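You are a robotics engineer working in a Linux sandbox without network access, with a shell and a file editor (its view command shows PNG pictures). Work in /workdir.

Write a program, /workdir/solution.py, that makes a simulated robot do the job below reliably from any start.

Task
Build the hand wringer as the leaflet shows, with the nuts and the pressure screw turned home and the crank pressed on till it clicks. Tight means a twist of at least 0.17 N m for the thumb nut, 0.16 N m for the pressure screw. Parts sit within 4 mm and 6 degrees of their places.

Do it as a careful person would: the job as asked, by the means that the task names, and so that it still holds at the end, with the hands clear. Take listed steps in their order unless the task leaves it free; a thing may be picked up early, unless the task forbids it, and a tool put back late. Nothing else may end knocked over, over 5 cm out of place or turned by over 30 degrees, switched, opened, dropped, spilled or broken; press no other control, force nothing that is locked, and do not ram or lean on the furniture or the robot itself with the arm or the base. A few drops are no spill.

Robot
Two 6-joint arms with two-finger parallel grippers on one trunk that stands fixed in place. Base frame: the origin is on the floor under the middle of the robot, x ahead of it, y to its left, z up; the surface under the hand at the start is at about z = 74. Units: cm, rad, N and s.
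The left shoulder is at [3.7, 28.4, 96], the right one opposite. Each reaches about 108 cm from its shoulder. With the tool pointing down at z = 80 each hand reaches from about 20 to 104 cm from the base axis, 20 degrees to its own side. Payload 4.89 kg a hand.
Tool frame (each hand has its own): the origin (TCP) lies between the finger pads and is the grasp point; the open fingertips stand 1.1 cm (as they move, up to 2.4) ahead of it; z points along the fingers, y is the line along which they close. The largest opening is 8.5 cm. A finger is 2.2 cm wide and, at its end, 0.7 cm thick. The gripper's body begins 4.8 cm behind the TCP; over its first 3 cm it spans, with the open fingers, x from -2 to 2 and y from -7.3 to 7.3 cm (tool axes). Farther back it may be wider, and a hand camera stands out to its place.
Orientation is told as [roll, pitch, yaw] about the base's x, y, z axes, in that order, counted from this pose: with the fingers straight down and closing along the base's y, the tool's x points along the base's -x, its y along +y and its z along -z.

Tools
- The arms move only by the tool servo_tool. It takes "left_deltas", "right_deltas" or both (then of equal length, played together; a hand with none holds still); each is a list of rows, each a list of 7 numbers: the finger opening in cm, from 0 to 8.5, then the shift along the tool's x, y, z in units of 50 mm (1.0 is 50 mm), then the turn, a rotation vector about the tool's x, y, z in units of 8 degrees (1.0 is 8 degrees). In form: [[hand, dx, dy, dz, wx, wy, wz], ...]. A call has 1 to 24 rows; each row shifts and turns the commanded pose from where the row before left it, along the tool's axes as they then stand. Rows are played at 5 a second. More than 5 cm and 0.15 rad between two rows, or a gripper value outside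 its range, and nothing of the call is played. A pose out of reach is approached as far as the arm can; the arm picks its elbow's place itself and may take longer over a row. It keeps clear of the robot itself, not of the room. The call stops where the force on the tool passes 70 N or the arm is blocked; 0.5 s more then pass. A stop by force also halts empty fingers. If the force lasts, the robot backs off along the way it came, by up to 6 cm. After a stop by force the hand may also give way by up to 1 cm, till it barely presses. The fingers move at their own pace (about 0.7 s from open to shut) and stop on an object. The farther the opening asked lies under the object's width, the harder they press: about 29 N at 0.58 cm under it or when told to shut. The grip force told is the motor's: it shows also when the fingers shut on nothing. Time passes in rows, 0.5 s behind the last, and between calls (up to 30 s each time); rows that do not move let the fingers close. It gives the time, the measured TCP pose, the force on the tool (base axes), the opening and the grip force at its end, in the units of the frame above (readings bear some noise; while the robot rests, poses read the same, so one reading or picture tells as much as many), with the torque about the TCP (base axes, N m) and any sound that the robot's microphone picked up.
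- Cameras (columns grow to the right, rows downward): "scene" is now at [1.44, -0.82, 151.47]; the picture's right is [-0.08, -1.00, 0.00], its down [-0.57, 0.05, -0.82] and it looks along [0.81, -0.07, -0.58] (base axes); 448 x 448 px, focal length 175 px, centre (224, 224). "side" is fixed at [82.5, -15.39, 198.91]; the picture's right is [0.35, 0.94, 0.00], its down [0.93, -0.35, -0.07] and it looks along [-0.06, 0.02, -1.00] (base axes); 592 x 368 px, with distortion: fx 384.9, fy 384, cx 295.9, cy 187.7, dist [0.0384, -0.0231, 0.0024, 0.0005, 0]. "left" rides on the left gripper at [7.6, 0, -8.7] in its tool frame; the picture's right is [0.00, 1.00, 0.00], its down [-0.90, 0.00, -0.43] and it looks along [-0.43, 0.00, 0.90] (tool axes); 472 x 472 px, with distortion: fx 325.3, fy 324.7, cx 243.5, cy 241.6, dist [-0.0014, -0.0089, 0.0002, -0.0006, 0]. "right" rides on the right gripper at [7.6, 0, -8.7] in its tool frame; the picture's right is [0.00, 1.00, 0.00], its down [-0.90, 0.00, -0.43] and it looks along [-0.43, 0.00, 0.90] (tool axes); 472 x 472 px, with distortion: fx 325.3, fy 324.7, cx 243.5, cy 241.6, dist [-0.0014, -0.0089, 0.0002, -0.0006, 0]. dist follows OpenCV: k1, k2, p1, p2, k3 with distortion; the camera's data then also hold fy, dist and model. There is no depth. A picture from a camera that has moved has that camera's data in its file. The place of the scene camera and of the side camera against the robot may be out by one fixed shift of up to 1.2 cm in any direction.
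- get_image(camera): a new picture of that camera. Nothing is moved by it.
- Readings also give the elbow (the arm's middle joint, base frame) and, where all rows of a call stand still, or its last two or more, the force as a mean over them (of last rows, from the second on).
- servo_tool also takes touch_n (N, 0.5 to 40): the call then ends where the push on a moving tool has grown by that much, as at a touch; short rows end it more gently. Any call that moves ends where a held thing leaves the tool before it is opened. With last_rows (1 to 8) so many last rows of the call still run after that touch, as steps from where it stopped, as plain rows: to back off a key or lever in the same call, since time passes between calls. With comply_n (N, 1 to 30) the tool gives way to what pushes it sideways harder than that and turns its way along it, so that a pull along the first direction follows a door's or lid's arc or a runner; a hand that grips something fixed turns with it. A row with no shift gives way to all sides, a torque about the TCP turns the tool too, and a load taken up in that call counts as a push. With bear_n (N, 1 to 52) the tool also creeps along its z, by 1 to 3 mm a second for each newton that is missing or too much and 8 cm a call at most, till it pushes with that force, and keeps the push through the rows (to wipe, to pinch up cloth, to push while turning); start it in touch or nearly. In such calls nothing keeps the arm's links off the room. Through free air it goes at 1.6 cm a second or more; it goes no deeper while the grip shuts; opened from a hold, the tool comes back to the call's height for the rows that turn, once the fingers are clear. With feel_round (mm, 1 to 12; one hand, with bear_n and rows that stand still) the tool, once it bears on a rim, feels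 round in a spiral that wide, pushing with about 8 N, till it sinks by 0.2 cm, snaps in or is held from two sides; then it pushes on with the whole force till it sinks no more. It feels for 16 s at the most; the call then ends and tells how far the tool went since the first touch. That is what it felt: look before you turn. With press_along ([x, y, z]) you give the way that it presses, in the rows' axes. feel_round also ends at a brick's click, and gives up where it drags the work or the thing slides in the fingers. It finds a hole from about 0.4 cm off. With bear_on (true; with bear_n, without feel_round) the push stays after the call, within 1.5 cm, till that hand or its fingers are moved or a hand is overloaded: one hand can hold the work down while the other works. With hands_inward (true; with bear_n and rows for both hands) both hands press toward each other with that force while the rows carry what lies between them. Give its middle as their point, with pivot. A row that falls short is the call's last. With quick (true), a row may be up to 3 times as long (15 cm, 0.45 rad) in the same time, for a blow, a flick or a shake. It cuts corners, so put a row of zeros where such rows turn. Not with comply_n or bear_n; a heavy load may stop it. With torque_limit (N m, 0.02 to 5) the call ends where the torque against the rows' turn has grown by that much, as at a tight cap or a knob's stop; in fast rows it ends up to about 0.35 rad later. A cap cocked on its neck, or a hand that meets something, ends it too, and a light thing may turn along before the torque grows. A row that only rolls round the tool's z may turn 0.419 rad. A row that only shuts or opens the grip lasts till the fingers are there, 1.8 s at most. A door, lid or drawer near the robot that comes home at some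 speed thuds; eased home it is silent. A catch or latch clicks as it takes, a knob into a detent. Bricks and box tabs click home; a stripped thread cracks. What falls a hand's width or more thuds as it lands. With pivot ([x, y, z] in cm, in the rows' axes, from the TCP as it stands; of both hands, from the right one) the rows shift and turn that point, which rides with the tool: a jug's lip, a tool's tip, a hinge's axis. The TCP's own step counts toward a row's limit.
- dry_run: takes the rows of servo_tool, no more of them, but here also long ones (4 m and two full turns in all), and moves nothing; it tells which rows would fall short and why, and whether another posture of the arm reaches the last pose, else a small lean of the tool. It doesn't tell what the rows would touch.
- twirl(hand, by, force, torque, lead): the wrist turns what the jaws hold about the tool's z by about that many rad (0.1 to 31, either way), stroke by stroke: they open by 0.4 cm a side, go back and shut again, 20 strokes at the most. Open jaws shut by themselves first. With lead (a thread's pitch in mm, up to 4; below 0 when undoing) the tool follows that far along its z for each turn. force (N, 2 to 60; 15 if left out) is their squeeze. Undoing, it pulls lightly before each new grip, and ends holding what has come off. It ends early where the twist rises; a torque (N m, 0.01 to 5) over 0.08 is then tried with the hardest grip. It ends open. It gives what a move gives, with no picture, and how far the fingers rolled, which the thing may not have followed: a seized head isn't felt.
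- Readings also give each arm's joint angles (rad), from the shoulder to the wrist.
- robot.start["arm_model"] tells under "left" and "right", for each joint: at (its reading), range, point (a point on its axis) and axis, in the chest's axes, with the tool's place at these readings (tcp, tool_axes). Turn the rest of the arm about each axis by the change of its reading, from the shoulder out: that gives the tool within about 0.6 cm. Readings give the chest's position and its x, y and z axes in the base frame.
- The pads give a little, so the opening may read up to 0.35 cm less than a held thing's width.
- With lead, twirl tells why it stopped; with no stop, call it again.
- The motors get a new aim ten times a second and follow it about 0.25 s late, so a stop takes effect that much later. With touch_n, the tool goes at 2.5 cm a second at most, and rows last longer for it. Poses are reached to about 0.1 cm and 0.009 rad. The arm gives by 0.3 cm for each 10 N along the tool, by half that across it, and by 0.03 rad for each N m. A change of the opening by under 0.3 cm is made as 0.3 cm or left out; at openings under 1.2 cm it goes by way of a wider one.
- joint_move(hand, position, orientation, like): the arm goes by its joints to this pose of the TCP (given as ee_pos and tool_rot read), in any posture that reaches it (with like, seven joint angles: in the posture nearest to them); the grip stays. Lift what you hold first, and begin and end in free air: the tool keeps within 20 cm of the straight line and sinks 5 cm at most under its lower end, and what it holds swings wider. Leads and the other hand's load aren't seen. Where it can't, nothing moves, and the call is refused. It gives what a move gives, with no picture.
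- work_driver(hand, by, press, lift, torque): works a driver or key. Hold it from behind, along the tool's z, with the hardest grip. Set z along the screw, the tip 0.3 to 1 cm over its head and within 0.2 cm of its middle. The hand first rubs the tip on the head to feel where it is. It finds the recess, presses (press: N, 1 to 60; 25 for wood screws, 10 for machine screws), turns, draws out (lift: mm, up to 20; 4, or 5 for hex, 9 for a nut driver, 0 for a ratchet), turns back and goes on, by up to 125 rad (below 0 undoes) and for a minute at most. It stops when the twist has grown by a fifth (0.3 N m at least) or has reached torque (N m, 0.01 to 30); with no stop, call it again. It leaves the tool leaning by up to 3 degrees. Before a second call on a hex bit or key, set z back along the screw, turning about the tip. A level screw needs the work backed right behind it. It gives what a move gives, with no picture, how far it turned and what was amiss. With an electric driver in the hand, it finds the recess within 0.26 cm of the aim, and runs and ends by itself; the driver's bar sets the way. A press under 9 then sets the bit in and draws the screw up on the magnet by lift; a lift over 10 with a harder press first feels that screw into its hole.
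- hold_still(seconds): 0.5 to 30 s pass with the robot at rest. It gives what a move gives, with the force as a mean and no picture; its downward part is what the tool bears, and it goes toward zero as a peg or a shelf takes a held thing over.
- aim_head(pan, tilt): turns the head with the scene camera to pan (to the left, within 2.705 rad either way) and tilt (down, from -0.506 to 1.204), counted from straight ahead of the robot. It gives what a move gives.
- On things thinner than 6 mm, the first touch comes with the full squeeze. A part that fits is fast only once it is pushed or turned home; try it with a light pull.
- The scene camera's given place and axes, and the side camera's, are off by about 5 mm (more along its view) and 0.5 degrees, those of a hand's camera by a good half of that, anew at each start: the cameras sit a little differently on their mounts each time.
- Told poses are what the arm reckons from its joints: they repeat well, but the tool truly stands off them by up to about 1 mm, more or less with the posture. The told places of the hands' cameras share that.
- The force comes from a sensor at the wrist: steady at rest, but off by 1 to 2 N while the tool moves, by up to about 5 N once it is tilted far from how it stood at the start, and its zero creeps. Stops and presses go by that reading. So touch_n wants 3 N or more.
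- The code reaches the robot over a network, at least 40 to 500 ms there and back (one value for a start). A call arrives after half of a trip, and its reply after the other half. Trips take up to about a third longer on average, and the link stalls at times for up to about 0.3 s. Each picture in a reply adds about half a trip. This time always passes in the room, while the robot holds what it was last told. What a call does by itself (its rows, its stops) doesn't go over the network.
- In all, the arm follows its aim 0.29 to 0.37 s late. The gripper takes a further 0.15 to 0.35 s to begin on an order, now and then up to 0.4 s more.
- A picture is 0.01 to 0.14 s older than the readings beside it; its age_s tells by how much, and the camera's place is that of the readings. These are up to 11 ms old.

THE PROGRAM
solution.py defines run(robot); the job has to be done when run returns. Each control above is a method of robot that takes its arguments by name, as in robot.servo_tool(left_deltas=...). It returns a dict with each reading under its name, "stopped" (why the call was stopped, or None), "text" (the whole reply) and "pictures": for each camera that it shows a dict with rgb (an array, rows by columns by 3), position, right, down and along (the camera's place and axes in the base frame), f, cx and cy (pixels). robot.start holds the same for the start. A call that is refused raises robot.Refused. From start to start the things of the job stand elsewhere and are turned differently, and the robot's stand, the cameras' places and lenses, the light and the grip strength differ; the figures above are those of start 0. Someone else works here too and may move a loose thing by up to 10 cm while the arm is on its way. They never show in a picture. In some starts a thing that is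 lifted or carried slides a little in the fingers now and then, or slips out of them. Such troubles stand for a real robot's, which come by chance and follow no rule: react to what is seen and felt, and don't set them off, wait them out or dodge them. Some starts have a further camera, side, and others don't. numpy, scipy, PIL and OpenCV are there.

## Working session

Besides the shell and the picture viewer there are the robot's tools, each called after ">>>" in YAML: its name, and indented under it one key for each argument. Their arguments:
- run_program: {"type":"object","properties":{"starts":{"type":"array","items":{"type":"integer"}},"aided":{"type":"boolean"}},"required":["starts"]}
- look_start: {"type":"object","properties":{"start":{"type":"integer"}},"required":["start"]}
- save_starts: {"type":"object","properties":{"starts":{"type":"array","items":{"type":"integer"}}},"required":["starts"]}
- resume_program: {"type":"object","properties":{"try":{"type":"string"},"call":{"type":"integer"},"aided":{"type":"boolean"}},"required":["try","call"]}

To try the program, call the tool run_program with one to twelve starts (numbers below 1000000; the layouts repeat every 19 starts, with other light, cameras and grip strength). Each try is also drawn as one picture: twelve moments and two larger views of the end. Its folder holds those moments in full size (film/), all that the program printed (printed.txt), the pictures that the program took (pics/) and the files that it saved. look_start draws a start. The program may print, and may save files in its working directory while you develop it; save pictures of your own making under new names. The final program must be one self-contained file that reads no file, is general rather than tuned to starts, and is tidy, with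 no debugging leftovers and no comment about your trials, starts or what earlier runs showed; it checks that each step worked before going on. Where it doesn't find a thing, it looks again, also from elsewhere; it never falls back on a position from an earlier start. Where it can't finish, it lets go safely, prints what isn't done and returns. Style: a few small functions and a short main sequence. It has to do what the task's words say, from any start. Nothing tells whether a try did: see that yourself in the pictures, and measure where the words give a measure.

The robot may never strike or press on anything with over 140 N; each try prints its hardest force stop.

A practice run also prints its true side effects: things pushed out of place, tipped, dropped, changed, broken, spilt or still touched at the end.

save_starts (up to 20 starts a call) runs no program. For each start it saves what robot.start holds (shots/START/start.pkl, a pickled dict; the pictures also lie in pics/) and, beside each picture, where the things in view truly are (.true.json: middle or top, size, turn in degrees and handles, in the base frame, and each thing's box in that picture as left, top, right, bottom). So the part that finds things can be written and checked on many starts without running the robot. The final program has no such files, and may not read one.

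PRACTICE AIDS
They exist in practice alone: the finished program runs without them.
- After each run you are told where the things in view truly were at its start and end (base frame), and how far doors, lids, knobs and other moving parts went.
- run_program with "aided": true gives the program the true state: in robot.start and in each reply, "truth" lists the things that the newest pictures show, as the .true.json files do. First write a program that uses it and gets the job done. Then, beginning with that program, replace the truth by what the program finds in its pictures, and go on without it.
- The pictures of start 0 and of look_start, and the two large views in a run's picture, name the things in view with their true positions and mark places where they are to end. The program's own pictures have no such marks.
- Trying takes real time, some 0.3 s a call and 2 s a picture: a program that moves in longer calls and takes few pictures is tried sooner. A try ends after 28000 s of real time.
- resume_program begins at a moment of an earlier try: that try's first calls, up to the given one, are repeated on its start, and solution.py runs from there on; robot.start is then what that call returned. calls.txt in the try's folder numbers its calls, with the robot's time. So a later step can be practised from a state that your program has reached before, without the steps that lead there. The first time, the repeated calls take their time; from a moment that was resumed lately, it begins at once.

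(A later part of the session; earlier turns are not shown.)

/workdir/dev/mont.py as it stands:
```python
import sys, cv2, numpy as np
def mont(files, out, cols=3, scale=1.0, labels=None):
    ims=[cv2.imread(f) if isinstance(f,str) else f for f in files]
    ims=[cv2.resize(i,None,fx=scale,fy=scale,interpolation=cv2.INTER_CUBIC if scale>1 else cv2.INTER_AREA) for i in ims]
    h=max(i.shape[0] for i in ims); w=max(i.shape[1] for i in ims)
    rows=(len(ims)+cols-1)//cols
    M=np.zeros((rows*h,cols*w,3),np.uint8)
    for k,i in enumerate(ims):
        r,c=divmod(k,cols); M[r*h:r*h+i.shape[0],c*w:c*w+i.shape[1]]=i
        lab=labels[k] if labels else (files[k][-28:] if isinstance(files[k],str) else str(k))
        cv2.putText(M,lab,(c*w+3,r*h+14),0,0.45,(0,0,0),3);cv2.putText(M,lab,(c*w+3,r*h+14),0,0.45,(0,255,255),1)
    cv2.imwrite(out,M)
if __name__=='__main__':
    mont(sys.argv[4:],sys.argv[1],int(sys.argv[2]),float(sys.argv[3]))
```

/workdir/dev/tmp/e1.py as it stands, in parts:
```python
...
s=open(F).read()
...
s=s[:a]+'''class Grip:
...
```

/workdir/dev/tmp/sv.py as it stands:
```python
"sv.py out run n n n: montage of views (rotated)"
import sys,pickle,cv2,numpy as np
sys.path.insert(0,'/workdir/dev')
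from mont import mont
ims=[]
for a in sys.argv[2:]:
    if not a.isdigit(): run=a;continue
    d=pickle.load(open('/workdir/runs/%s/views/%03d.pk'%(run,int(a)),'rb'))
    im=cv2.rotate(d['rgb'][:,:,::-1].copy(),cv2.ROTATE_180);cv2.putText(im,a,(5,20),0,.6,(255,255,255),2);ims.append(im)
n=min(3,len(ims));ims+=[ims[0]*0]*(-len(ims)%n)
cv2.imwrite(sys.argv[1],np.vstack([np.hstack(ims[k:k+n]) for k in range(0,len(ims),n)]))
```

```bash
cd /workdir && ls -l --time-style=full-iso solution.py runs/031_start*/log.txt | awk '{print $7,$9}' | cut -c1-8,19- ; for s in 6 7 8 9 16 17; do echo "#### $s"; grep -E '^(TEST|TROUBLE|stopover|handover|tossed)' runs/031_start$s/log.txt | sed -e 's/array//g' -e 's/  */ /g' | cut -c1-170 | uniq; done
```

```text
05:38:28 runs/031_start0/log.txt
06:10:40 runs/031_start1/log.txt
05:55:59 runs/031_start16/log.txt
06:07:36 runs/031_start17/log.txt
05:50:15 runs/031_start2/log.txt
05:43:02 runs/031_start3/log.txt
06:07:35 runs/031_start4/log.txt
05:51:07 runs/031_start5/log.txt
06:06:04 runs/031_start6/log.txt
06:22:06 runs/031_start7/log.txt
06:09:31 runs/031_start8/log.txt
05:53:04 runs/031_start9/log.txt
05:12:31 solution.py
#### 6
stopover thumb nut right (0.8, 0) [40.81 -3.57 73.97] [-0. 0. -0.7] -> [46.53 37.53 75.22] [ 90. 0. -45.]
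TEST laid 2 thumb nut [46. 37. 75.5] [180. 0. -90.] [46. 37. 74.8] truth []
TEST refound thumb nut [45.94 36.93 75.51] [-180. -0. 74.6] [45.9 36.9 74.8] truth []
stopover thumb nut left (0.8, 0) [45.94 36.93 75.51] [-180. -0. 74.6] -> [46.47 35.47 75.22] [ 90. 0. 135.]
TROUBLE the thumb nut isn't where it was 350.6
stopover thumb nut left (0.8, 0) [46.08 29.29 75.5 ] [-180. 0. -0.5] -> [44.47 30.47 75.22] [ 90. 0. 135.]
TEST laid 0 thumb nut [46. 29. 74.] [ 0. 0. 135.] [46. 29. 74.8] truth []
stopover top bearing right (0.8, 0) [ 52.82 -35.11 74.01] [-0. -0. 79.4] -> [ 55.78 -36.78 75.46] [-135. 90. 0.]
TEST laid 3 top bearing [ 45. -38. 76.2] [180. 0. -45.] [ 45. -38. 75.1] truth [([45.0, -37.9, 75.1], 135.0, 180)]
TEST refound top bearing [ 44.92 -37.94 76.19] [-180. 0. 135.2] [ 44.9 -37.9 75.1] truth [([45.0, -37.9, 75.1], 135.0, 180)]
stopover top bearing right (0.8, 0) [ 44.92 -37.94 76.19] [-180. 0. 135.2] -> [ 46.22 -36.22 76.1 ] [90. 0. 45.]
TEST laid 0 top bearing [ 45. -38. 74.] [ 0. 0. 45.] [ 45. -38. 75.1] truth [([45.0, -38.0, 75.1], 45.0, 0)]
tossed [55.89 37.18 79.58] [-47.8 -43.8 26.8]
TEST tossed thrust cup [51.96 39.4 75.36] [180. -0. 30.8] [52. 39.4 74.7] truth [([51.9, 39.4, 74.7], 96.0, 180)]
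stopover thrust cup left (0.8, 0) [51.96 39.4 75.36] [180. -0. 30.8] -> [54.31 39. 75.19] [90. 0. 90.]
TEST laid 0 thrust cup [52. 39. 74.] [ 0. 0. 135.] [52. 39. 74.7] truth [([51.9, 38.9, 74.7], 69.0, 0)]
#### 7
stopover middle bearing right (0, 0) [47.35 -8.54 73.96] [ 0. 0. -88.1] -> [ 70.2 -29. 74. ] [ 0. 0. 180.]
stopover top bearing left (0, 0) [54.03 3.07 74. ] [ -0. 0. 100.] -> [48.2 28. 74. ] [ 0. 0. 90.]
stopover top bearing right (0, 0) [ 48.6 -13.7 73.93] [ -0. -0. -67.4] -> [ 48.2 -15. 74. ] [ 0. 0. -90.]
TROUBLE no hand can get at the thrust cup 314.9
TROUBLE no hand can get at the thrust cup 396.5
TROUBLE no hand can get at the thrust cup 478.5
TEST laid 2 middle bearing [50.54 7.66 75.46] [-135. 90. 0.] [49.2 9. 75.5] truth [([49.1, 9.0, 75.5], 135.0, 90)]
TEST refound middle bearing [50.51 7.73 75.35] [-138.8 90. -4.1] [49.2 9.1 75.3] truth [([49.1, 9.0, 75.5], 135.0, 90)]
TEST laid 0 middle bearing [50.2 8. 74. ] [ 0. 0. 135.] [50.2 8. 75.9] truth [([50.2, 8.0, 75.9], -45.0, 0)]
TEST laid 2 crank [ 84.06 -23.86 75.7 ] [-45. -90. 0.] [ 86.2 -26. 77.6] truth []
TEST refound crank [ 83.73 -23.36 75.83] [-16.9 -80.2 -29.4] [ 86.1 -25.7 77.2] truth []
stopover crank right (-0.2, 0) [ 83.73 -23.36 75.83] [-16.9 -80.2 -29.4] -> [ 83.34 -34.86 75.7 ] [-135. -90. 0.]
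TEST laid 0 crank [ 86.1 -37.98 75.09] [ 90. 0. 180.] [ 84.2 -41. 75.1] truth []
tossed [61.37 37.59 81.75] [-11.1 -49.9 -60.4]
TEST tossed thumb nut [61.21 35.45 74.79] [ -28.6 25.2 -129.6] [61.3 35. 75.4] truth [([61.5, 35.1, 75.1], -11.0, 37)]
TEST laid 0 thumb nut [52.2 36. 74. ] [ 0. 0. 180.] [52.2 36. 74.8] truth [([52.2, 36.0, 74.7], -75.0, 0)]
#### 8
handover leaf spring left (([1.7, 0. , 2. ]), ([0., 1., 0.]), 2.6) 0.2 (([-1.7, 0. , 2. ]), ([0., 1., 0.]), 2.6) -0.4 [56. 20. 96.] [-96.6 -4.9 -6.9]
TROUBLE the leaf spring isn't where it was 189.9
handover leaf spring left (([1.7, 0. , 2. ]), ([0., 1., 0.]), 2.6) 0.2 (([-1.7, 0. , 2. ]), ([0., 1., 0.]), 2.6) -0.4 [56. 20. 96.] [-96.6 -4.9 -6.9]
TEST laid 2 leaf spring [78.2 8. 77.2] [180. 0. 90.] [78.2 8. 75.6] truth [([78.2, 7.9, 75.6], 90.0, 180)]
TEST refound leaf spring [78.18 7.98 77.24] [-180. -0. 90.1] [78.2 8. 75.6] truth [([78.2, 7.9, 75.6], 90.0, 180)]
handover leaf spring left (([0., 0., 2.]), ([0., 1., 0.]), 2.6) 0 (([-3.4, 0. , 2. ]), ([0., 1., 0.]), 2.6) 0 [56. 20. 96.] [ 34.5 -79.1 -3.5]
TROUBLE the leaf spring isn't where it was 513.5
handover leaf spring left (([0., 0., 2.]), ([0., 1., 0.]), 2.6) 0 (([-3.4, 0. , 2. ]), ([0., 1., 0.]), 2.6) 0 [56. 20. 96.] [ 34.5 -79.1 -3.5]
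TROUBLE the leaf spring isn't where it was 650.6
handover leaf spring left (([-3.4, 0. , 2. ]), ([0., 1., 0.]), 2.6) 0 (([0., 0., 2.]), ([0., 1., 0.]), 2.6) -0.2 [56. 20. 96.] [ 67.1 10.8 -48. ]
TROUBLE the leaf spring slipped out of the fingers 793.5
stopover bronze bearing right (-0.2, 0) [49.93 -4.18 73.98] [ 0. 0. -85.5] -> [54.2 -5. 74. ] [ 0. 0. -90.]
stopover bronze bearing left (-0.6, 0) [54.2 -5. 74. ] [ 0. 0. -90.] -> [47.3 28. 76.1] [90. 0. 90.]
TEST laid 3 bronze bearing [48.2 28. 75.8] [180. 0. 45.] [48.2 28. 74.9] truth []
TEST refound bronze bearing [48.23 28.01 75.89] [-180. 0. 45.1] [48.2 28. 75. ] truth []
stopover bronze bearing left (0.8, 0) [48.23 28.01 75.89] [-180. 0. 45.1] -> [54.3 28. 76.1] [90. 0. 90.]
TROUBLE the bronze bearing slipped out of the fingers 1101.7
TROUBLE the top bearing slipped out of the fingers 1158.6
tossed [ 77.18 -42.69 81.79] [ 46.4 4.3 -46.5]
TEST tossed top bearing [ 70.69 -40.5 75.41] [-100.4 90. -59.2] [ 71.5 -39.8 75.4] truth [([71.4, -39.7, 75.5], 129.0, 90)]
stopover top bearing right (-0.4, 0) [ 70.69 -40.5 75.41] [-100.4 90. -59.2] -> [ 63.2 -46.9 75.46] [90. 90. 0.]
TEST laid 0 top bearing [ 64.2 -48. 74. ] [ 0. 0. -90.] [ 64.2 -48. 75.1] truth [([64.2, -48.0, 75.1], -89.0, 0)]
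tossed [58.29 33.58 81.56] [-49.2 6.2 9.1]
TEST tossed middle bearing [63.09 39.65 76.15] [90. 0. 18.4] [63.7 37.8 76.2] truth [([63.7, 37.9, 76.1], -162.0, 90)]
TEST laid 0 middle bearing [63.2 40. 74. ] [ 0. 0. 90.] [63.2 40. 75.9] truth [([63.2, 40.0, 75.9], -90.0, 0)]
#### 9
handover drip pan right (([2. , 0. , 1.65]), ([0., 1., 0.]), 5.55) 0 (([-2. , 0. , 1.65]), ([0., 1., 0.]), 5.55) 0 [ 56. -20. 96.] [-105.1 -13.5 -139.1]
TEST laid 2 drip pan [ 54.88 -26.13 75.8 ] [180. 0. 0.] [ 54.9 -26.1 74.9] truth [([54.9, -26.2, 74.9], -180.0, 180)]
TEST refound drip pan [ 54.95 -26.31 73.64] [ 0. 0. -179.9] [ 55. -26.3 74.5] truth [([54.9, -26.2, 74.9], -180.0, 180)]
TEST laid 0 drip pan [ 54.88 -26.13 74. ] [ 0. 0. 180.] [ 54.9 -26.1 74.9] truth [([54.8, -26.2, 74.9], 179.0, 180)]
handover bridge left (([3.2, 0. , 1. ]), ([0., 1., 0.]), 2.8) 0 (([0. , 0. , 1.1]), ([0., 1., 0.]), 3.6) 0 [ 56. -20. 96.] [ 11.8 -68. -90.4]
TEST laid 2 bridge [ 88.88 -24.13 76. ] [180. 0. 90.] [ 88.9 -24.1 75. ] truth [([88.8, -24.8, 75.0], 90.0, 180)]
TEST refound bridge [ 88.78 -24.88 75.88] [ 1.80e+02 1.00e-01 -9.03e+01] [ 88.8 -24.9 74.9] truth [([88.8, -24.8, 75.0], 90.0, 180)]
handover bridge right (([3.2, 0. , 1. ]), ([0., 1., 0.]), 2.8) 0 (([0. , 0. , 1.1]), ([0., 1., 0.]), 3.6) 0 [ 56. -20. 96.] [ 11.8 -68. -90.4]
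TEST laid 0 bridge [70.88 47.87 74. ] [ 0. 0. 45.] [70.9 47.9 75. ] truth [([70.9, 47.9, 75.0], -135.0, 0)]
tossed [76.39 40.66 82.74] [ 18.7 2.9 -125.3]
TEST tossed bronze bearing [77.16 38.54 73.97] [ 0. 0. 170.4] [77.2 38.5 74.9] truth [([77.1, 38.5, 74.9], 171.0, 0)]
tossed [ 76.45 -29.81 81.61] [-158.1 -10.4 -170.7]
TEST tossed crank [ 67.88 -24.36 75.03] [-90. -0. 75.1] [ 71.3 -23.3 75. ] truth []
stopover crank right (-0.2, 0) [ 67.88 -24.36 75.03] [-90. -0. 75.1] -> [ 84.86 -38.03 75.09] [-90. 0. 90.]
stopover crank right (0.6, 0) [ 84.86 -38.03 75.09] [-90. 0. 90.] -> [ 72.01 -21. 75.7 ] [-135. -90. 0.]
TROUBLE the crank isn't where it was 852.7
TEST laid 0 crank [ 84.09 -16.65 75.09] [ 90. 0. -135.] [ 84.9 -20.1 75.1] truth []
#### 16
tossed [ 53.46 -31.23 81.93] [64.8 11.7 8.3]
TEST tossed pressure screw [ 78.42 -36.02 74.92] [ 90. 9.7 -88.9] [ 75.4 -36.1 74.9] truth []
TROUBLE the pressure screw isn't where it was 236.0
TROUBLE the pressure screw isn't where it was 286.5
TROUBLE the pressure screw isn't where it was 336.8
tossed [ 52.11 -44.22 83.21] [55.9 17.6 70.1]
TEST tossed thumb nut [ 67.87 -25.6 73.98] [ 0. 0. -17.4] [ 67.9 -25.6 74.7] truth []
tossed [ 52.41 -21.73 82.06] [-14.4 30.8 -86.8]
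TEST tossed feed board [ 53.56 -21.67 74.52] [1.410e+01 1.000e-01 1.086e+02] [ 53.7 -21.6 75.1] truth [([53.7, -21.7, 75.1], -71.0, 14)]
TEST laid 0 feed board [ 62.95 -49.93 74. ] [ 0. 0. 180.] [ 63. -49.9 74.6] truth [([62.9, -50.0, 74.5], 0.0, 0)]
tossed [ 57.59 -28.74 81.19] [ 25.2 8. -154.5]
TEST tossed middle bearing [ 61.85 -23.84 76.05] [90. -0. 71.1] [ 63.6 -24.5 76.1] truth [([63.6, -24.5, 76.1], 71.0, 90)]
stopover middle bearing right (0, 0) [ 61.85 -23.84 76.05] [90. -0. 71.1] -> [ 53.61 -24.58 76.1 ] [90. 0. 45.]
TEST laid 0 middle bearing [ 53.95 -16.93 74. ] [ 0. 0. 90.] [ 54. -16.9 75.9] truth [([54.0, -17.0, 75.9], 90.0, 0)]
tossed [ 81.33 -35.79 82.93] [-60.5 -1.1 126.7]
TEST tossed top bearing [100.06 -55.16 75.41] [-40.2 90. 115.1] [ 99.1 -54.7 75.4] truth [([99.0, -54.8, 75.5], -101.0, 90)]
TEST laid 0 top bearing [ 83.95 -56.93 74. ] [ 0. 0. -90.] [ 84. -56.9 75.1] truth [([83.9, -56.9, 75.1], -90.0, 0)]
tossed [56.58 11.58 81.21] [ -4.2 17. -121.7]
TEST tossed leaf spring [54.38 13.11 76.87] [ 150.6 0.9 -135.7] [53.8 13.7 75.5] truth [([53.8, 13.6, 75.5], -136.0, 151)]
handover leaf spring right (([0., 0., 2.]), ([0., 1., 0.]), 2.6) 0 (([3.4, 0. , 2. ]), ([0., 1., 0.]), 2.6) 0 [56. 20. 96.] [ 82.9 57.3 119.2]
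TROUBLE the leaf spring isn't where it was 945.9
handover leaf spring right (([0., 0., 2.]), ([0., 1., 0.]), 2.6) 0 (([3.4, 0. , 2. ]), ([0., 1., 0.]), 2.6) 0 [56. 20. 96.] [ 82.9 57.3 119.2]
TROUBLE the leaf spring isn't where it was 1040.4
handover leaf spring right (([0., 0., 2.]), ([0., 1., 0.]), 2.6) 0 (([3.4, 0. , 2. ]), ([0., 1., 0.]), 2.6) 0 [56. 20. 96.] [-78.7 -17.6 -36.3]
TROUBLE the leaf spring isn't where it was 1134.1
#### 17
tossed [54.81 26.51 81.49] [ 15.2 -21.9 -87.9]
TEST tossed bridge [55.14 25.51 74.03] [ -0.1 -0.1 -90.2] [55.1 25.5 75. ] truth [([55.2, 25.6, 75.0], 90.0, 0)]
tossed [ 52.25 -28.74 83.28] [ -0.6 -37.2 164.3]
TEST tossed drip pan [ 70.56 -42.97 78.2 ] [-1.028e+02 -1.000e-01 2.600e+00] [ 70.5 -42.1 78. ] truth []
stopover feed board right (1.0, 0) [ 69.84 -39.84 73.95] [ 0. -0. 2.5] -> [ 68.9 -58.05 74. ] [0. 0. 0.]
stopover feed board right (0, 0) [ 75.86 -49.87 73.95] [-0.1 -0. -6.6] -> [ 86.9 -51.05 74. ] [ 0. 0. -90.]
stopover feed board right (0, 0) [ 86.9 -51.05 74. ] [ 0. 0. -90.] -> [ 86.9 -51.05 74. ] [ 0. 0. -90.]
TROUBLE no grip takes the drip pan to its place 513.2
stopover feed board right (0, 0) [ 86.9 -51.05 74. ] [ 0. 0. -90.] -> [ 86.9 -51.05 74. ] [ 0. 0. -90.]
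TROUBLE no grip takes the drip pan to its place 720.5
stopover feed board right (0, 0) [ 86.9 -51.05 74. ] [ 0. 0. -90.] -> [ 86.9 -51.05 74. ] [ 0. 0. -90.]
TROUBLE no grip takes the drip pan to its place 929.0
tossed [57.45 41.69 80.58] [ 43.8 -12.3 149.1]
TEST tossed bronze bearing [57.01 41.77 74.04] [ -0. 0. 164.9] [57. 41.8 74.9] truth []
tossed [58.39 -4.39 82.86] [ 46.6 -36.7 120.2]
TEST tossed thrust cup [67.64 -7.27 73.98] [-0. -0. 63.2] [67.6 -7.3 74.7] truth []
tossed [52.12 11.36 80.87] [ -27.6 7.7 -162.4]
TEST tossed thumb nut [ 56.24 -11.03 76.59] [ 90. 0. -50.4] [ 55.7 -11.5 76.6] truth []
stopover thumb nut right (0, -0.2) [ 56.24 -11.03 76.59] [ 90. 0. -50.4] -> [57.43 3.48 75.22] [ 90. 0. -45.]
TROUBLE the thumb nut isn't where it was 1189.0
stopover thumb nut left (0, 0.2) [66.59 -1.58 76.83] [ 90. -0. -132.8] -> [57.43 2.42 75.22] [ 90. 0. -135.]
TROUBLE the thumb nut isn't where it was 1355.8
stopover thumb nut right (0.8, 0) [62.07 10.73 76.54] [-180. -0. -141.3] -> [56.37 6.42 75.22] [ 90. 0. 135.]
TEST laid 0 thumb nut [59.9 5.95 74. ] [ 0. 0. 90.] [59.9 6. 74.8] truth []
tossed [78.18 25.99 83.98] [-13.8 -20.4 -64.4]
TEST tossed top roller [77.26 24.75 77.87] [-168. -15.3 -58.5] [77.3 24.8 77.9] truth []
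stopover drive roller left (0, 0) [72.88 16.99 76.6 ] [ 0. -0.1 -0.2] -> [84.65 56.95 75.9 ] [0. 0. 0.]
stopover bronze bearing left (0, 0) [70.82 40.91 73.93] [ -0. -0. 108.8] -> [70.9 40.95 74. ] [ 0. 0. 90.]
stopover bronze bearing left (0, 0) [70.9 40.95 74. ] [ 0. 0. 90.] -> [70.9 40.95 74. ] [ 0. 0. 90.]
TROUBLE no grip takes the top roller to its place 1759.2
```

```bash
cd /workdir && for s in 0 1 2 3 4 5 6 7 8 9 16 17; do grep -E '^(close look|found)' runs/031_start$s/log.txt | sed -e 's/np.float64//g' -e 's/  */ /g' | awk -v s=$s '/^close/{if(l)print s,"REJ",l; l=$3" "$4" "$5" "$6" "$7" "$8" "$9} /^found/{if(l){print s,$2,$3,l; l=""}}' ; done | cut -c1-90 | column -c 200 | head -70
```

```text
bash: column: command not found
```

```bash
cd /workdir && cat dev/tmp/ff.py | head -40; for s in 8 16; do grep -E '^(sight leaf|held leaf|handover|TROUBLE)' runs/031_start$s/log.txt | sed -e 's/np.float64//g' -e 's/  */ /g' | cut -c1-150 | tail -22; done; grep -B6 -m1 'fingers touched' runs/031_start2/log.txt | cut -c1-230
```

```text
exec(open('/workdir/dev/lib.py').read())
import types
def offline(run,state):
    R=types.SimpleNamespace(start=pickle.load(open('/workdir/shots/0/start.pkl','rb')))
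    return restore(R,'/workdir/runs/%s/state_%d.pk'%(run,state))
if __name__=='__main__':
  b=offline('029_start10',12)
  for ns in (187,188),(189,190):
    views=[load_view('/workdir/runs/029_start10/views/%03d.pk'%n,b) for n in ns]
    T=b.frame.pose
    for sp in [0.6, 0.6, 0.03, 0.001, 0.001, 0.03],STEADY:
        for vs in views,views[:1],views[1:]:
            f=Fit([(v,FRAME.shape) for v in vs],T,T,sp,b.obstacles(b.frame),5);print(round(f.score,2),round(f.evidence),f.step.round(3))
sight leaf spring [-0.183 0.076 0. -0. 0. 0.004] 0.02 250 [59.67 32.7 73.98] [ 0. -0. -6.6] ends 0.02 98
TROUBLE the leaf spring isn't where it was 189.9
handover leaf spring left (array([1.7, 0. , 2. ]), array([0., 1., 0.]), 2.6) 0.2 (array([-1.7, 0. , 2. ]), array([0., 1., 0.]), 2.6) -0.4 [56. 20. 96.
sight leaf spring [-0.026 -0.01 -0.007 0. 0. -0.001] 0.71 198 [60.55 39.18 74.07] [ 0. -0. -12.4] ends 0.54 86
sight leaf spring [ 0.028 -0.015 -0.019 -0. -0. 0.001] 0.71 250 [60.58 39.16 74.05] [ 0. -0. -12.4] ends 0.49 98
held leaf spring ([-0.01, -0.02, 0.06, 0.0, -0.0, -0.0], (0.61)) ([-0.01, -0.02, 0.06, 0.0, -0.0, -0.0], (0.61)) 
sight leaf spring [-0.002 -0.084 0.024 -0. -0.003 0.003] 0.49 202 [55.95 19.96 96.07] [-96.7 -4.6 -6.9] ends 0.23 90
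held leaf spring ([0.01, 0.02, 0.1, 0.0, 0.0, 0.0], (0.61)) ([0.03, 0.02, 0.09, 0.0, 0.0, 0.0], (0.6)) 
handover leaf spring left (array([0., 0., 2.]), array([0., 1., 0.]), 2.6) 0 (array([-3.4, 0. , 2. ]), array([0., 1., 0.]), 2.6) 0 [56. 20. 96.] [ 34.5
sight leaf spring [ 0.115 -0.022 -0.002 0. -0. 0. ] 0.57 182 [78.29 7.95 77.23] [-180. -0. 90.1] ends 0.19 66
sight leaf spring [-0.046 -0.019 0.002 0. -0. 0. ] 0.52 217 [78.25 7.93 77.24] [-180. -0. 90.1] ends 0.06 73
TROUBLE the leaf spring isn't where it was 513.5
handover leaf spring left (array([0., 0., 2.]), array([0., 1., 0.]), 2.6) 0 (array([-3.4, 0. , 2. ]), array([0., 1., 0.]), 2.6) 0 [56. 20. 96.] [ 34.5
sight leaf spring [ 0.09 -0.022 -0.004 0. 0. 0. ] 0.58 183 [78.27 7.94 77.22] [-180. -0. 90.1] ends 0.21 66
sight leaf spring [-0.03 -0.004 0.009 0. -0. -0. ] 0.52 218 [78.24 7.94 77.23] [-180. -0. 90.1] ends 0.07 73
TROUBLE the leaf spring isn't where it was 650.6
handover leaf spring left (array([-3.4, 0. , 2. ]), array([0., 1., 0.]), 2.6) 0 (array([0., 0., 2.]), array([0., 1., 0.]), 2.6) -0.2 [56. 20. 96.] [ 6
sight leaf spring [ 0.088 -0.024 -0.006 0. 0. 0. ] 0.54 199 [78.27 7.96 77.23] [ 1.80e+02 1.00e-01 -8.99e+01] ends 0.25 88
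sight leaf spring [-0.014 -0.034 0.011 0. -0. 0. ] 0.53 229 [78.25 7.92 77.24] [ 1.80e+02 1.00e-01 -8.99e+01] ends 0.17 86
TROUBLE the leaf spring slipped out of the fingers 793.5
TROUBLE the bronze bearing slipped out of the fingers 1101.7
TROUBLE the top bearing slipped out of the fingers 1158.6
TROUBLE the pressure screw isn't where it was 236.0
TROUBLE the pressure screw isn't where it was 286.5
TROUBLE the pressure screw isn't where it was 336.8
sight leaf spring [-0.14 -0.16 -0.049 0. 0.002 -0. ] 0.64 182 [74.5 34.3 74. ] [ -0. 0.2 -11.6] ends 0.35 72
sight leaf spring [ 0.043 -0.002 -0.023 0. 0.001 -0. ] 0.63 253 [74.54 34.3 73.97] [ -0. 0.2 -11.6] ends 0.39 114
handover leaf spring right (array([0., 0., 2.]), array([0., 1., 0.]), 2.6) 0 (array([3.4, 0. , 2. ]), array([0., 1., 0.]), 2.6) 0 [56. 20. 96.] [ 82.9
sight leaf spring [-0.045 -0.123 0.025 -0.001 -0. -0.002] 0.56 235 [54.33 12.99 76.89] [ 150.6 0.8 -135.8] ends 0.15 59
TROUBLE the leaf spring isn't where it was 945.9
handover leaf spring right (array([0., 0., 2.]), array([0., 1., 0.]), 2.6) 0 (array([3.4, 0. , 2. ]), array([0., 1., 0.]), 2.6) 0 [56. 20. 96.] [ 82.9
sight leaf spring [-0.064 -0.104 0.035 -0.001 -0.001 -0.002] 0.55 232 [54.33 13. 76.87] [ 150.7 0.8 -135.8] ends 0.16 57
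TROUBLE the leaf spring isn't where it was 1040.4
handover leaf spring right (array([0., 0., 2.]), array([0., 1., 0.]), 2.6) 0 (array([3.4, 0. , 2. ]), array([0., 1., 0.]), 2.6) 0 [56. 20. 96.] [-78.7
sight leaf spring [-0.078 -0.117 0.028 -0.001 -0. -0.002] 0.56 235 [54.3 12.99 76.92] [-150.6 -0.8 44.2] ends 0.15 59
TROUBLE the leaf spring isn't where it was 1134.1
sight top bearing [ 0.017  0.026  0.005 -0.     0.    -0.   ] 0.48 116 [ 55.65 -31.68  76.13] [ 180.     0.  -144.7] ends 0.6 54
   706.2 r 9 rows {'touch_n': 6} at [ 55.16 -31.    79.72] err [ 0.02 -0.05  0.01] F [-0.2  0.  -1.9] T [-0.16 -0.12  0.06] open 4.32/4.32 grip 0  
  view 81 right tool-vs-reading [ 0.005 -0.005 -0.033] [-0.0012 -0.0004 -0.001 ]
sight top bearing [ 0.047 -0.046  0.013  0.     0.     0.001] 0.46 126 [ 55.7  -31.72  76.15] [ 180.     0.  -144.6] ends 0.53 57
   709.6 r 6 rows {'touch_n': 6} at [ 55.2  -30.94  77.16] err [0. 0. 0.] F [-0.4  0.2 -0.9] T [-0.2  -0.16  0.07] open 4.32/4.32 grip 0 stopped in row 6 (right hand): the force on the tool changed by as much as  {'stopped in row 
   710.7 r 2 rows  at [ 55.2  -31.02  81.17] err [ 0.   -0.08  0.01] F [-0.7  0.  -3.2] T [-0.25 -0.24  0.06] open 4.32/4.32 grip 0  
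TROUBLE the fingers touched something on the way to the top bearing 710.7
```

```bash
cd /workdir && for s in 0 1 2 3 4 5 6 7 8 9 16 17; do grep -E '^(close look|found)' runs/031_start$s/log.txt | sed -e 's/np.float64//g' -e 's/\[/ /g' -e 's/\]/ /g' -e 's/  */ /g' | awk -v s=$s '/^close/{if(l)print s,"REJ",l; l=$3" "$4" "$5" @"$6" "$7" "$8} /^found/{if(l){print s,$2,$3,l; l=""}}' ; done | cut -c1-70 | paste - - ; ls runs/031_start2/over | grep -E '^08[01]'; ls runs/031_start8/over | grep leaf | tr '\n' ' '; ls runs/031_start3/over | grep hunt | tr '\n' ' '; ls runs/031_start16/over | grep -E 'hunt|screw' | tr '\n' ' '
```

```text
0 thumb nut True 0.4 89 @64. -62.82 75.49	0 top bearing True 0.52 181 @69.04 -68.65 76.14
0 thrust cup True 0.64 51 @69.88 -11.11 73.97	1 thrust cup True 0.43 51 @83.45 -35.73 73.99
1 thrust cup True 0.59 51 @83.2 -35.63 73.97	1 middle bearing True 0.39 206 @48.06 8.13 75.38
1 crank 85.81 False 0.46 174 @85.81 -15.51 75.73	1 crank 87.28 False 0.43 156 @87.28 -22.45 75.96
1 REJ True 0.54 57 @52.01 -2.85 73.95	1 REJ False 0.41 59 @43.84 -35.59 74.9
1 REJ False 0.23 61 @39.67 -28.71 76.41	1 REJ True 0.16 66 @39.79 -28.71 76.6
1 thumb nut False 0.35 78 @55.63 2.54 75.79	2 leaf spring True 0.64 500 @58.77 26.93 77.26
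2 bronze bearing True 0.5 123 @46.75 -24.01 75.75	2 top bearing True 0.54 191 @55.64 -31.7 76.13
2 top bearing True 0.53 191 @55.65 -31.7 76.11	2 top bearing True 0.53 190 @55.66 -31.73 76.11
2 middle bearing True 0.54 208 @62.48 32.78 76.12	3 drip pan True 0.48 429 @87.11 29.01 73.76
3 bridge 74.43 True 0.58 529 @74.43 18.95 74.	3 bronze bearing True 0.57 183 @55.98 24.06 74.01
3 REJ True 0.5 49 @59.97 -9.88 73.98	3 REJ True 0.51 48 @67.24 -19.99 73.97
3 REJ True 0.23 85 @67.25 -6.35 76.56	3 crank 64.66 False 0.52 178 @64.66 -30.12 75.76
3 crank 62.08 False 0.53 156 @62.08 -33.5 75.93	4 pressure screw False 0.57 103 @73.7 -40.42 76.68
4 pressure screw True 0.61 104 @73.62 -41.45 74.82	4 thumb nut True 0.42 87 @64.89 -37.4 75.49
4 REJ True 0.19 371 @73.41 -16.29 74.97	4 REJ False 0.21 335 @73.26 -19.16 75.62
4 REJ True 0.27 284 @73.63 5.22 77.36	4 REJ True 0.23 395 @91.36 9.7 77.73
4 REJ True 0.24 376 @91.93 6.22 75.81	4 feed board False 0.46 279 @92.04 -0.77 77.94
4 middle bearing True 0.51 180 @66.68 -33.99 75.38	4 REJ True 0.11 152 @72.26 -39.45 77.5
4 REJ True 0.22 80 @65.83 5.44 74.97	4 REJ True 0.44 120 @65.37 -6.76 77.68
4 REJ True 0.43 126 @65.38 -6.72 77.67	4 top bearing True 0.64 116 @67.04 -22.67 73.93
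4 leaf spring False 0.58 495 @66.97 24.59 74.19	5 bridge 66.71 False 0.57 506 @66.71 44.27 74.9
5 drip pan False 0.73 431 @57.89 -40.39 74.47	5 bronze bearing True 0.57 180 @68.71 32.17 73.98
5 REJ True 0.2 51 @52.33 -18.66 75.75	5 REJ False 0.22 43 @65.62 -56.14 76.08
5 thrust cup True 0.36 22 @57.88 -30.42 76.72	5 REJ True 0.26 42 @75.95 -46.25 76.64
5 thrust cup True 0.29 59 @78.52 -43.16 77.15	5 REJ True 0.35 25 @58.11 -30.07 76.53
5 REJ True 0.26 59 @78.59 -43.09 77.18	5 thrust cup False 0.29 48 @66.03 -54.92 76.05
5 thumb nut True 0.66 60 @64.16 32.2 75.14	5 top roller True 0.57 301 @77.57 27.74 75.91
6 thumb nut True 0.39 90 @45.94 36.93 75.51	6 thumb nut True 0.39 90 @46.08 29.29 75.5
6 top bearing True 0.56 180 @44.92 -37.94 76.19	6 thrust cup True 0.55 60 @51.96 39.4 75.36
7 thrust cup False 0.65 51 @49.13 -3.27 73.79	7 thrust cup False 0.64 50 @49.15 -3.28 73.75
7 REJ True 0.16 178 @60.09 33.46 76.13	7 middle bearing True 0.39 183 @50.51 7.73 75.35
7 crank 83.73 False 0.37 174 @83.73 -23.36 75.83	7 REJ True 0.22 86 @53.35 15.03 76.93
7 thumb nut False 0.55 62 @61.21 35.45 74.79	8 leaf spring True 0.58 504 @60.58 39.19 74.07
8 leaf spring True 0.47 478 @78.18 7.98 77.24	8 leaf spring True 0.47 479 @78.18 7.96 77.23
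8 leaf spring True 0.48 480 @78.18 7.98 77.23	8 bronze bearing True 0.41 118 @48.23 28.01 75.89
8 bronze bearing True 0.49 182 @55.23 32.55 74.02	8 top bearing True 0.53 130 @44.75 -6.85 74.
8 top bearing True 0.55 143 @70.69 -40.5 75.41	8 middle bearing True 0.56 210 @63.09 39.65 76.15
9 middle bearing True 0.49 213 @58.57 -7.62 73.94	9 drip pan False 0.46 427 @54.95 -26.31 73.64
9 bridge 88.78 True 0.44 481 @88.78 -24.88 75.88	9 bronze bearing True 0.44 182 @77.16 38.54 73.97
9 crank 67.88 True 0.43 187 @67.88 -24.36 75.03	9 crank 72.09 False 0.42 157 @72.09 -20.56 75.82
16 pressure screw True 0.34 83 @78.42 -36.02 74.92	16 pressure screw True 0.36 84 @78.42 -36.04 74.91
16 pressure screw True 0.33 84 @78.42 -35.98 74.89	16 REJ True 0.26 85 @59.75 -22.59 76.38
16 REJ True 0.25 84 @67.57 -25.9 76.52	16 REJ True 0.21 60 @53.18 -39.77 76.56
16 REJ True 0.55 59 @59.98 -22.3 73.95	16 REJ False 0.26 65 @52.74 -39.34 77.
16 thumb nut True 0.52 56 @67.87 -25.6 73.98	16 feed board False 0.77 349 @53.56 -21.67 74.52
16 middle bearing True 0.55 209 @61.85 -23.84 76.05	16 top bearing True 0.63 139 @100.06 -55.16 75.41
16 leaf spring False 0.51 465 @54.38 13.11 76.87	16 leaf spring False 0.52 464 @54.39 13.11 76.83
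16 leaf spring False 0.51 469 @54.38 13.1 76.89	17 bridge 55.14 True 0.59 553 @55.14 25.51 74.03
17 REJ True 0.29 412 @73.37 -39.51 74.15	17 REJ False 0.36 313 @67.62 -41.67 77.88
17 drip pan False 0.32 329 @70.56 -42.97 78.2	17 bronze bearing True 0.6 183 @57.01 41.77 74.04
17 thrust cup True 0.63 51 @67.64 -7.27 73.98	17 REJ True 0.19 58 @60.92 16.65 76.71
17 REJ True 0.58 57 @62.42 10.99 73.99	17 thumb nut True 0.27 43 @56.24 -11.03 76.59
17 REJ True 0.61 58 @68.55 6.91 73.98	17 REJ True 0.25 85 @62.08 10.73 76.57
17 REJ True 0.26 83 @59.48 -22.6 76.12	17 REJ True 0.24 83 @59.4 -22.83 76.35
17 thumb nut True 0.28 58 @66.59 -1.58 76.83	17 REJ True 0.24 82 @59.45 -22.34 76.38
17 thumb nut True 0.27 84 @62.07 10.73 76.54	17 REJ True 0.46 53 @60.06 5.82 75.51
17 REJ True 0.26 82 @68.42 6.7 76.24	17 REJ True 0.19 54 @57.76 35.66 75.21
17 top roller False 0.63 287 @77.26 24.75 77.87	
080_top bearing.jpg
081_top bearing.jpg
031_leaf spring.jpg 032_leaf spring.jpg 039_leaf spring.jpg 040_leaf spring.jpg 042_leaf spring.jpg 051_leaf spring.jpg 052_leaf spring.jpg 059_leaf spring.jpg 060_leaf spring.jpg 067_leaf spring.jpg 068_leaf spring.jpg 041_hunt.jpg 042_hunt.jpg 047_hunt.jpg 048_hunt.jpg 055_hunt.jpg 056_hunt.jpg 063_hunt.jpg 064_hunt.jpg 065_hunt.jpg 066_hunt.jpg 067_hunt.jpg 068_hunt.jpg 069_hunt.jpg 070_hunt.jpg 079_hunt.jpg 080_hunt.jpg 031_pressure screw.jpg 032_pressure screw.jpg 037_hunt.jpg 038_hunt.jpg 039_pressure screw.jpg 040_pressure screw.jpg 045_hunt.jpg 046_hunt.jpg 047_pressure screw.jpg 048_pressure screw.jpg 053_hunt.jpg 054_hunt.jpg 055_pressure screw.jpg 056_pressure screw.jpg 063_hunt.jpg 064_hunt.jpg 065_hunt.jpg 066_hunt.jpg 067_hunt.jpg 068_hunt.jpg 073_hunt.jpg 074_hunt.jpg 075_hunt.jpg 076_hunt.jpg 077_hunt.jpg 078_hunt.jpg 085_hunt.jpg 086_hunt.jpg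 097_hunt.jpg 098_hunt.jpg 112_hunt.jpg 113_hunt.jpg 124_hunt.jpg 125_hunt.jpg 131_hunt.jpg 132_hunt.jpg 138_hunt.jpg 139_hunt.jpg 
```

```bash
cd /workdir && python3 - <<'E'
import sys;sys.path.insert(0,'dev')
from mont import mont
r='runs/031_start%d/over/%s.jpg'
mont([r%(2,'081_top bearing'),r%(8,'052_leaf spring'),r%(3,'041_hunt'),r%(3,'042_hunt'),r%(16,'037_hunt'),r%(16,'038_hunt'),r%(16,'039_pressure screw'),r%(16,'040_pressure screw')],'/tmp/m.png',4,0.75)
E
python3 dev/tmp/sv.py /tmp/v.png 031_start2 80 81; grep -E '^sight press' runs/031_start16/log.txt | cut -c1-170
```

```text
sight pressure screw [-0.155  0.088  0.009  0.    -0.    -0.001] 0.58 67 [ 85.86 -59.1   74.91] [  90.    -9.7 -157.2] ends 0.46 38
sight pressure screw [ 0.019 -0.026  0.005  0.     0.    -0.   ] 0.52 87 [ 85.88 -59.12  74.92] [  90.    -9.7 -157.2] ends 0.36 47
sight pressure screw [ 0.048 -0.387  0.001 -0.     0.    -0.016] 0.41 34 [ 78.47 -36.41  74.92] [ 90.    9.7 -89.8] ends 0.19 14
sight pressure screw [ 0.022 -0.2    0.001 -0.     0.    -0.013] 0.38 38 [ 78.49 -36.61  74.92] [ 90.    9.7 -90.6] ends 0.14 16
sight pressure screw [ 0.065 -0.112  0.001  0.     0.    -0.017] 0.39 38 [ 78.49 -36.16  74.92] [ 90.    9.7 -90.2] ends 0.19 18
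sight pressure screw [-0.027  0.002 -0.    -0.    -0.    -0.012] 0.37 41 [ 78.46 -36.15  74.92] [ 90.    9.7 -90.8] ends 0.15 18
sight pressure screw [ 0.04  -0.198  0.002  0.     0.    -0.022] 0.37 39 [ 78.46 -36.18  74.89] [ 90.    9.7 -90.2] ends 0.19 19
sight pressure screw [ 0.026 -0.007 -0.    -0.    -0.    -0.002] 0.34 39 [ 78.48 -36.18  74.89] [ 90.    9.7 -90.4] ends 0.14 16
```

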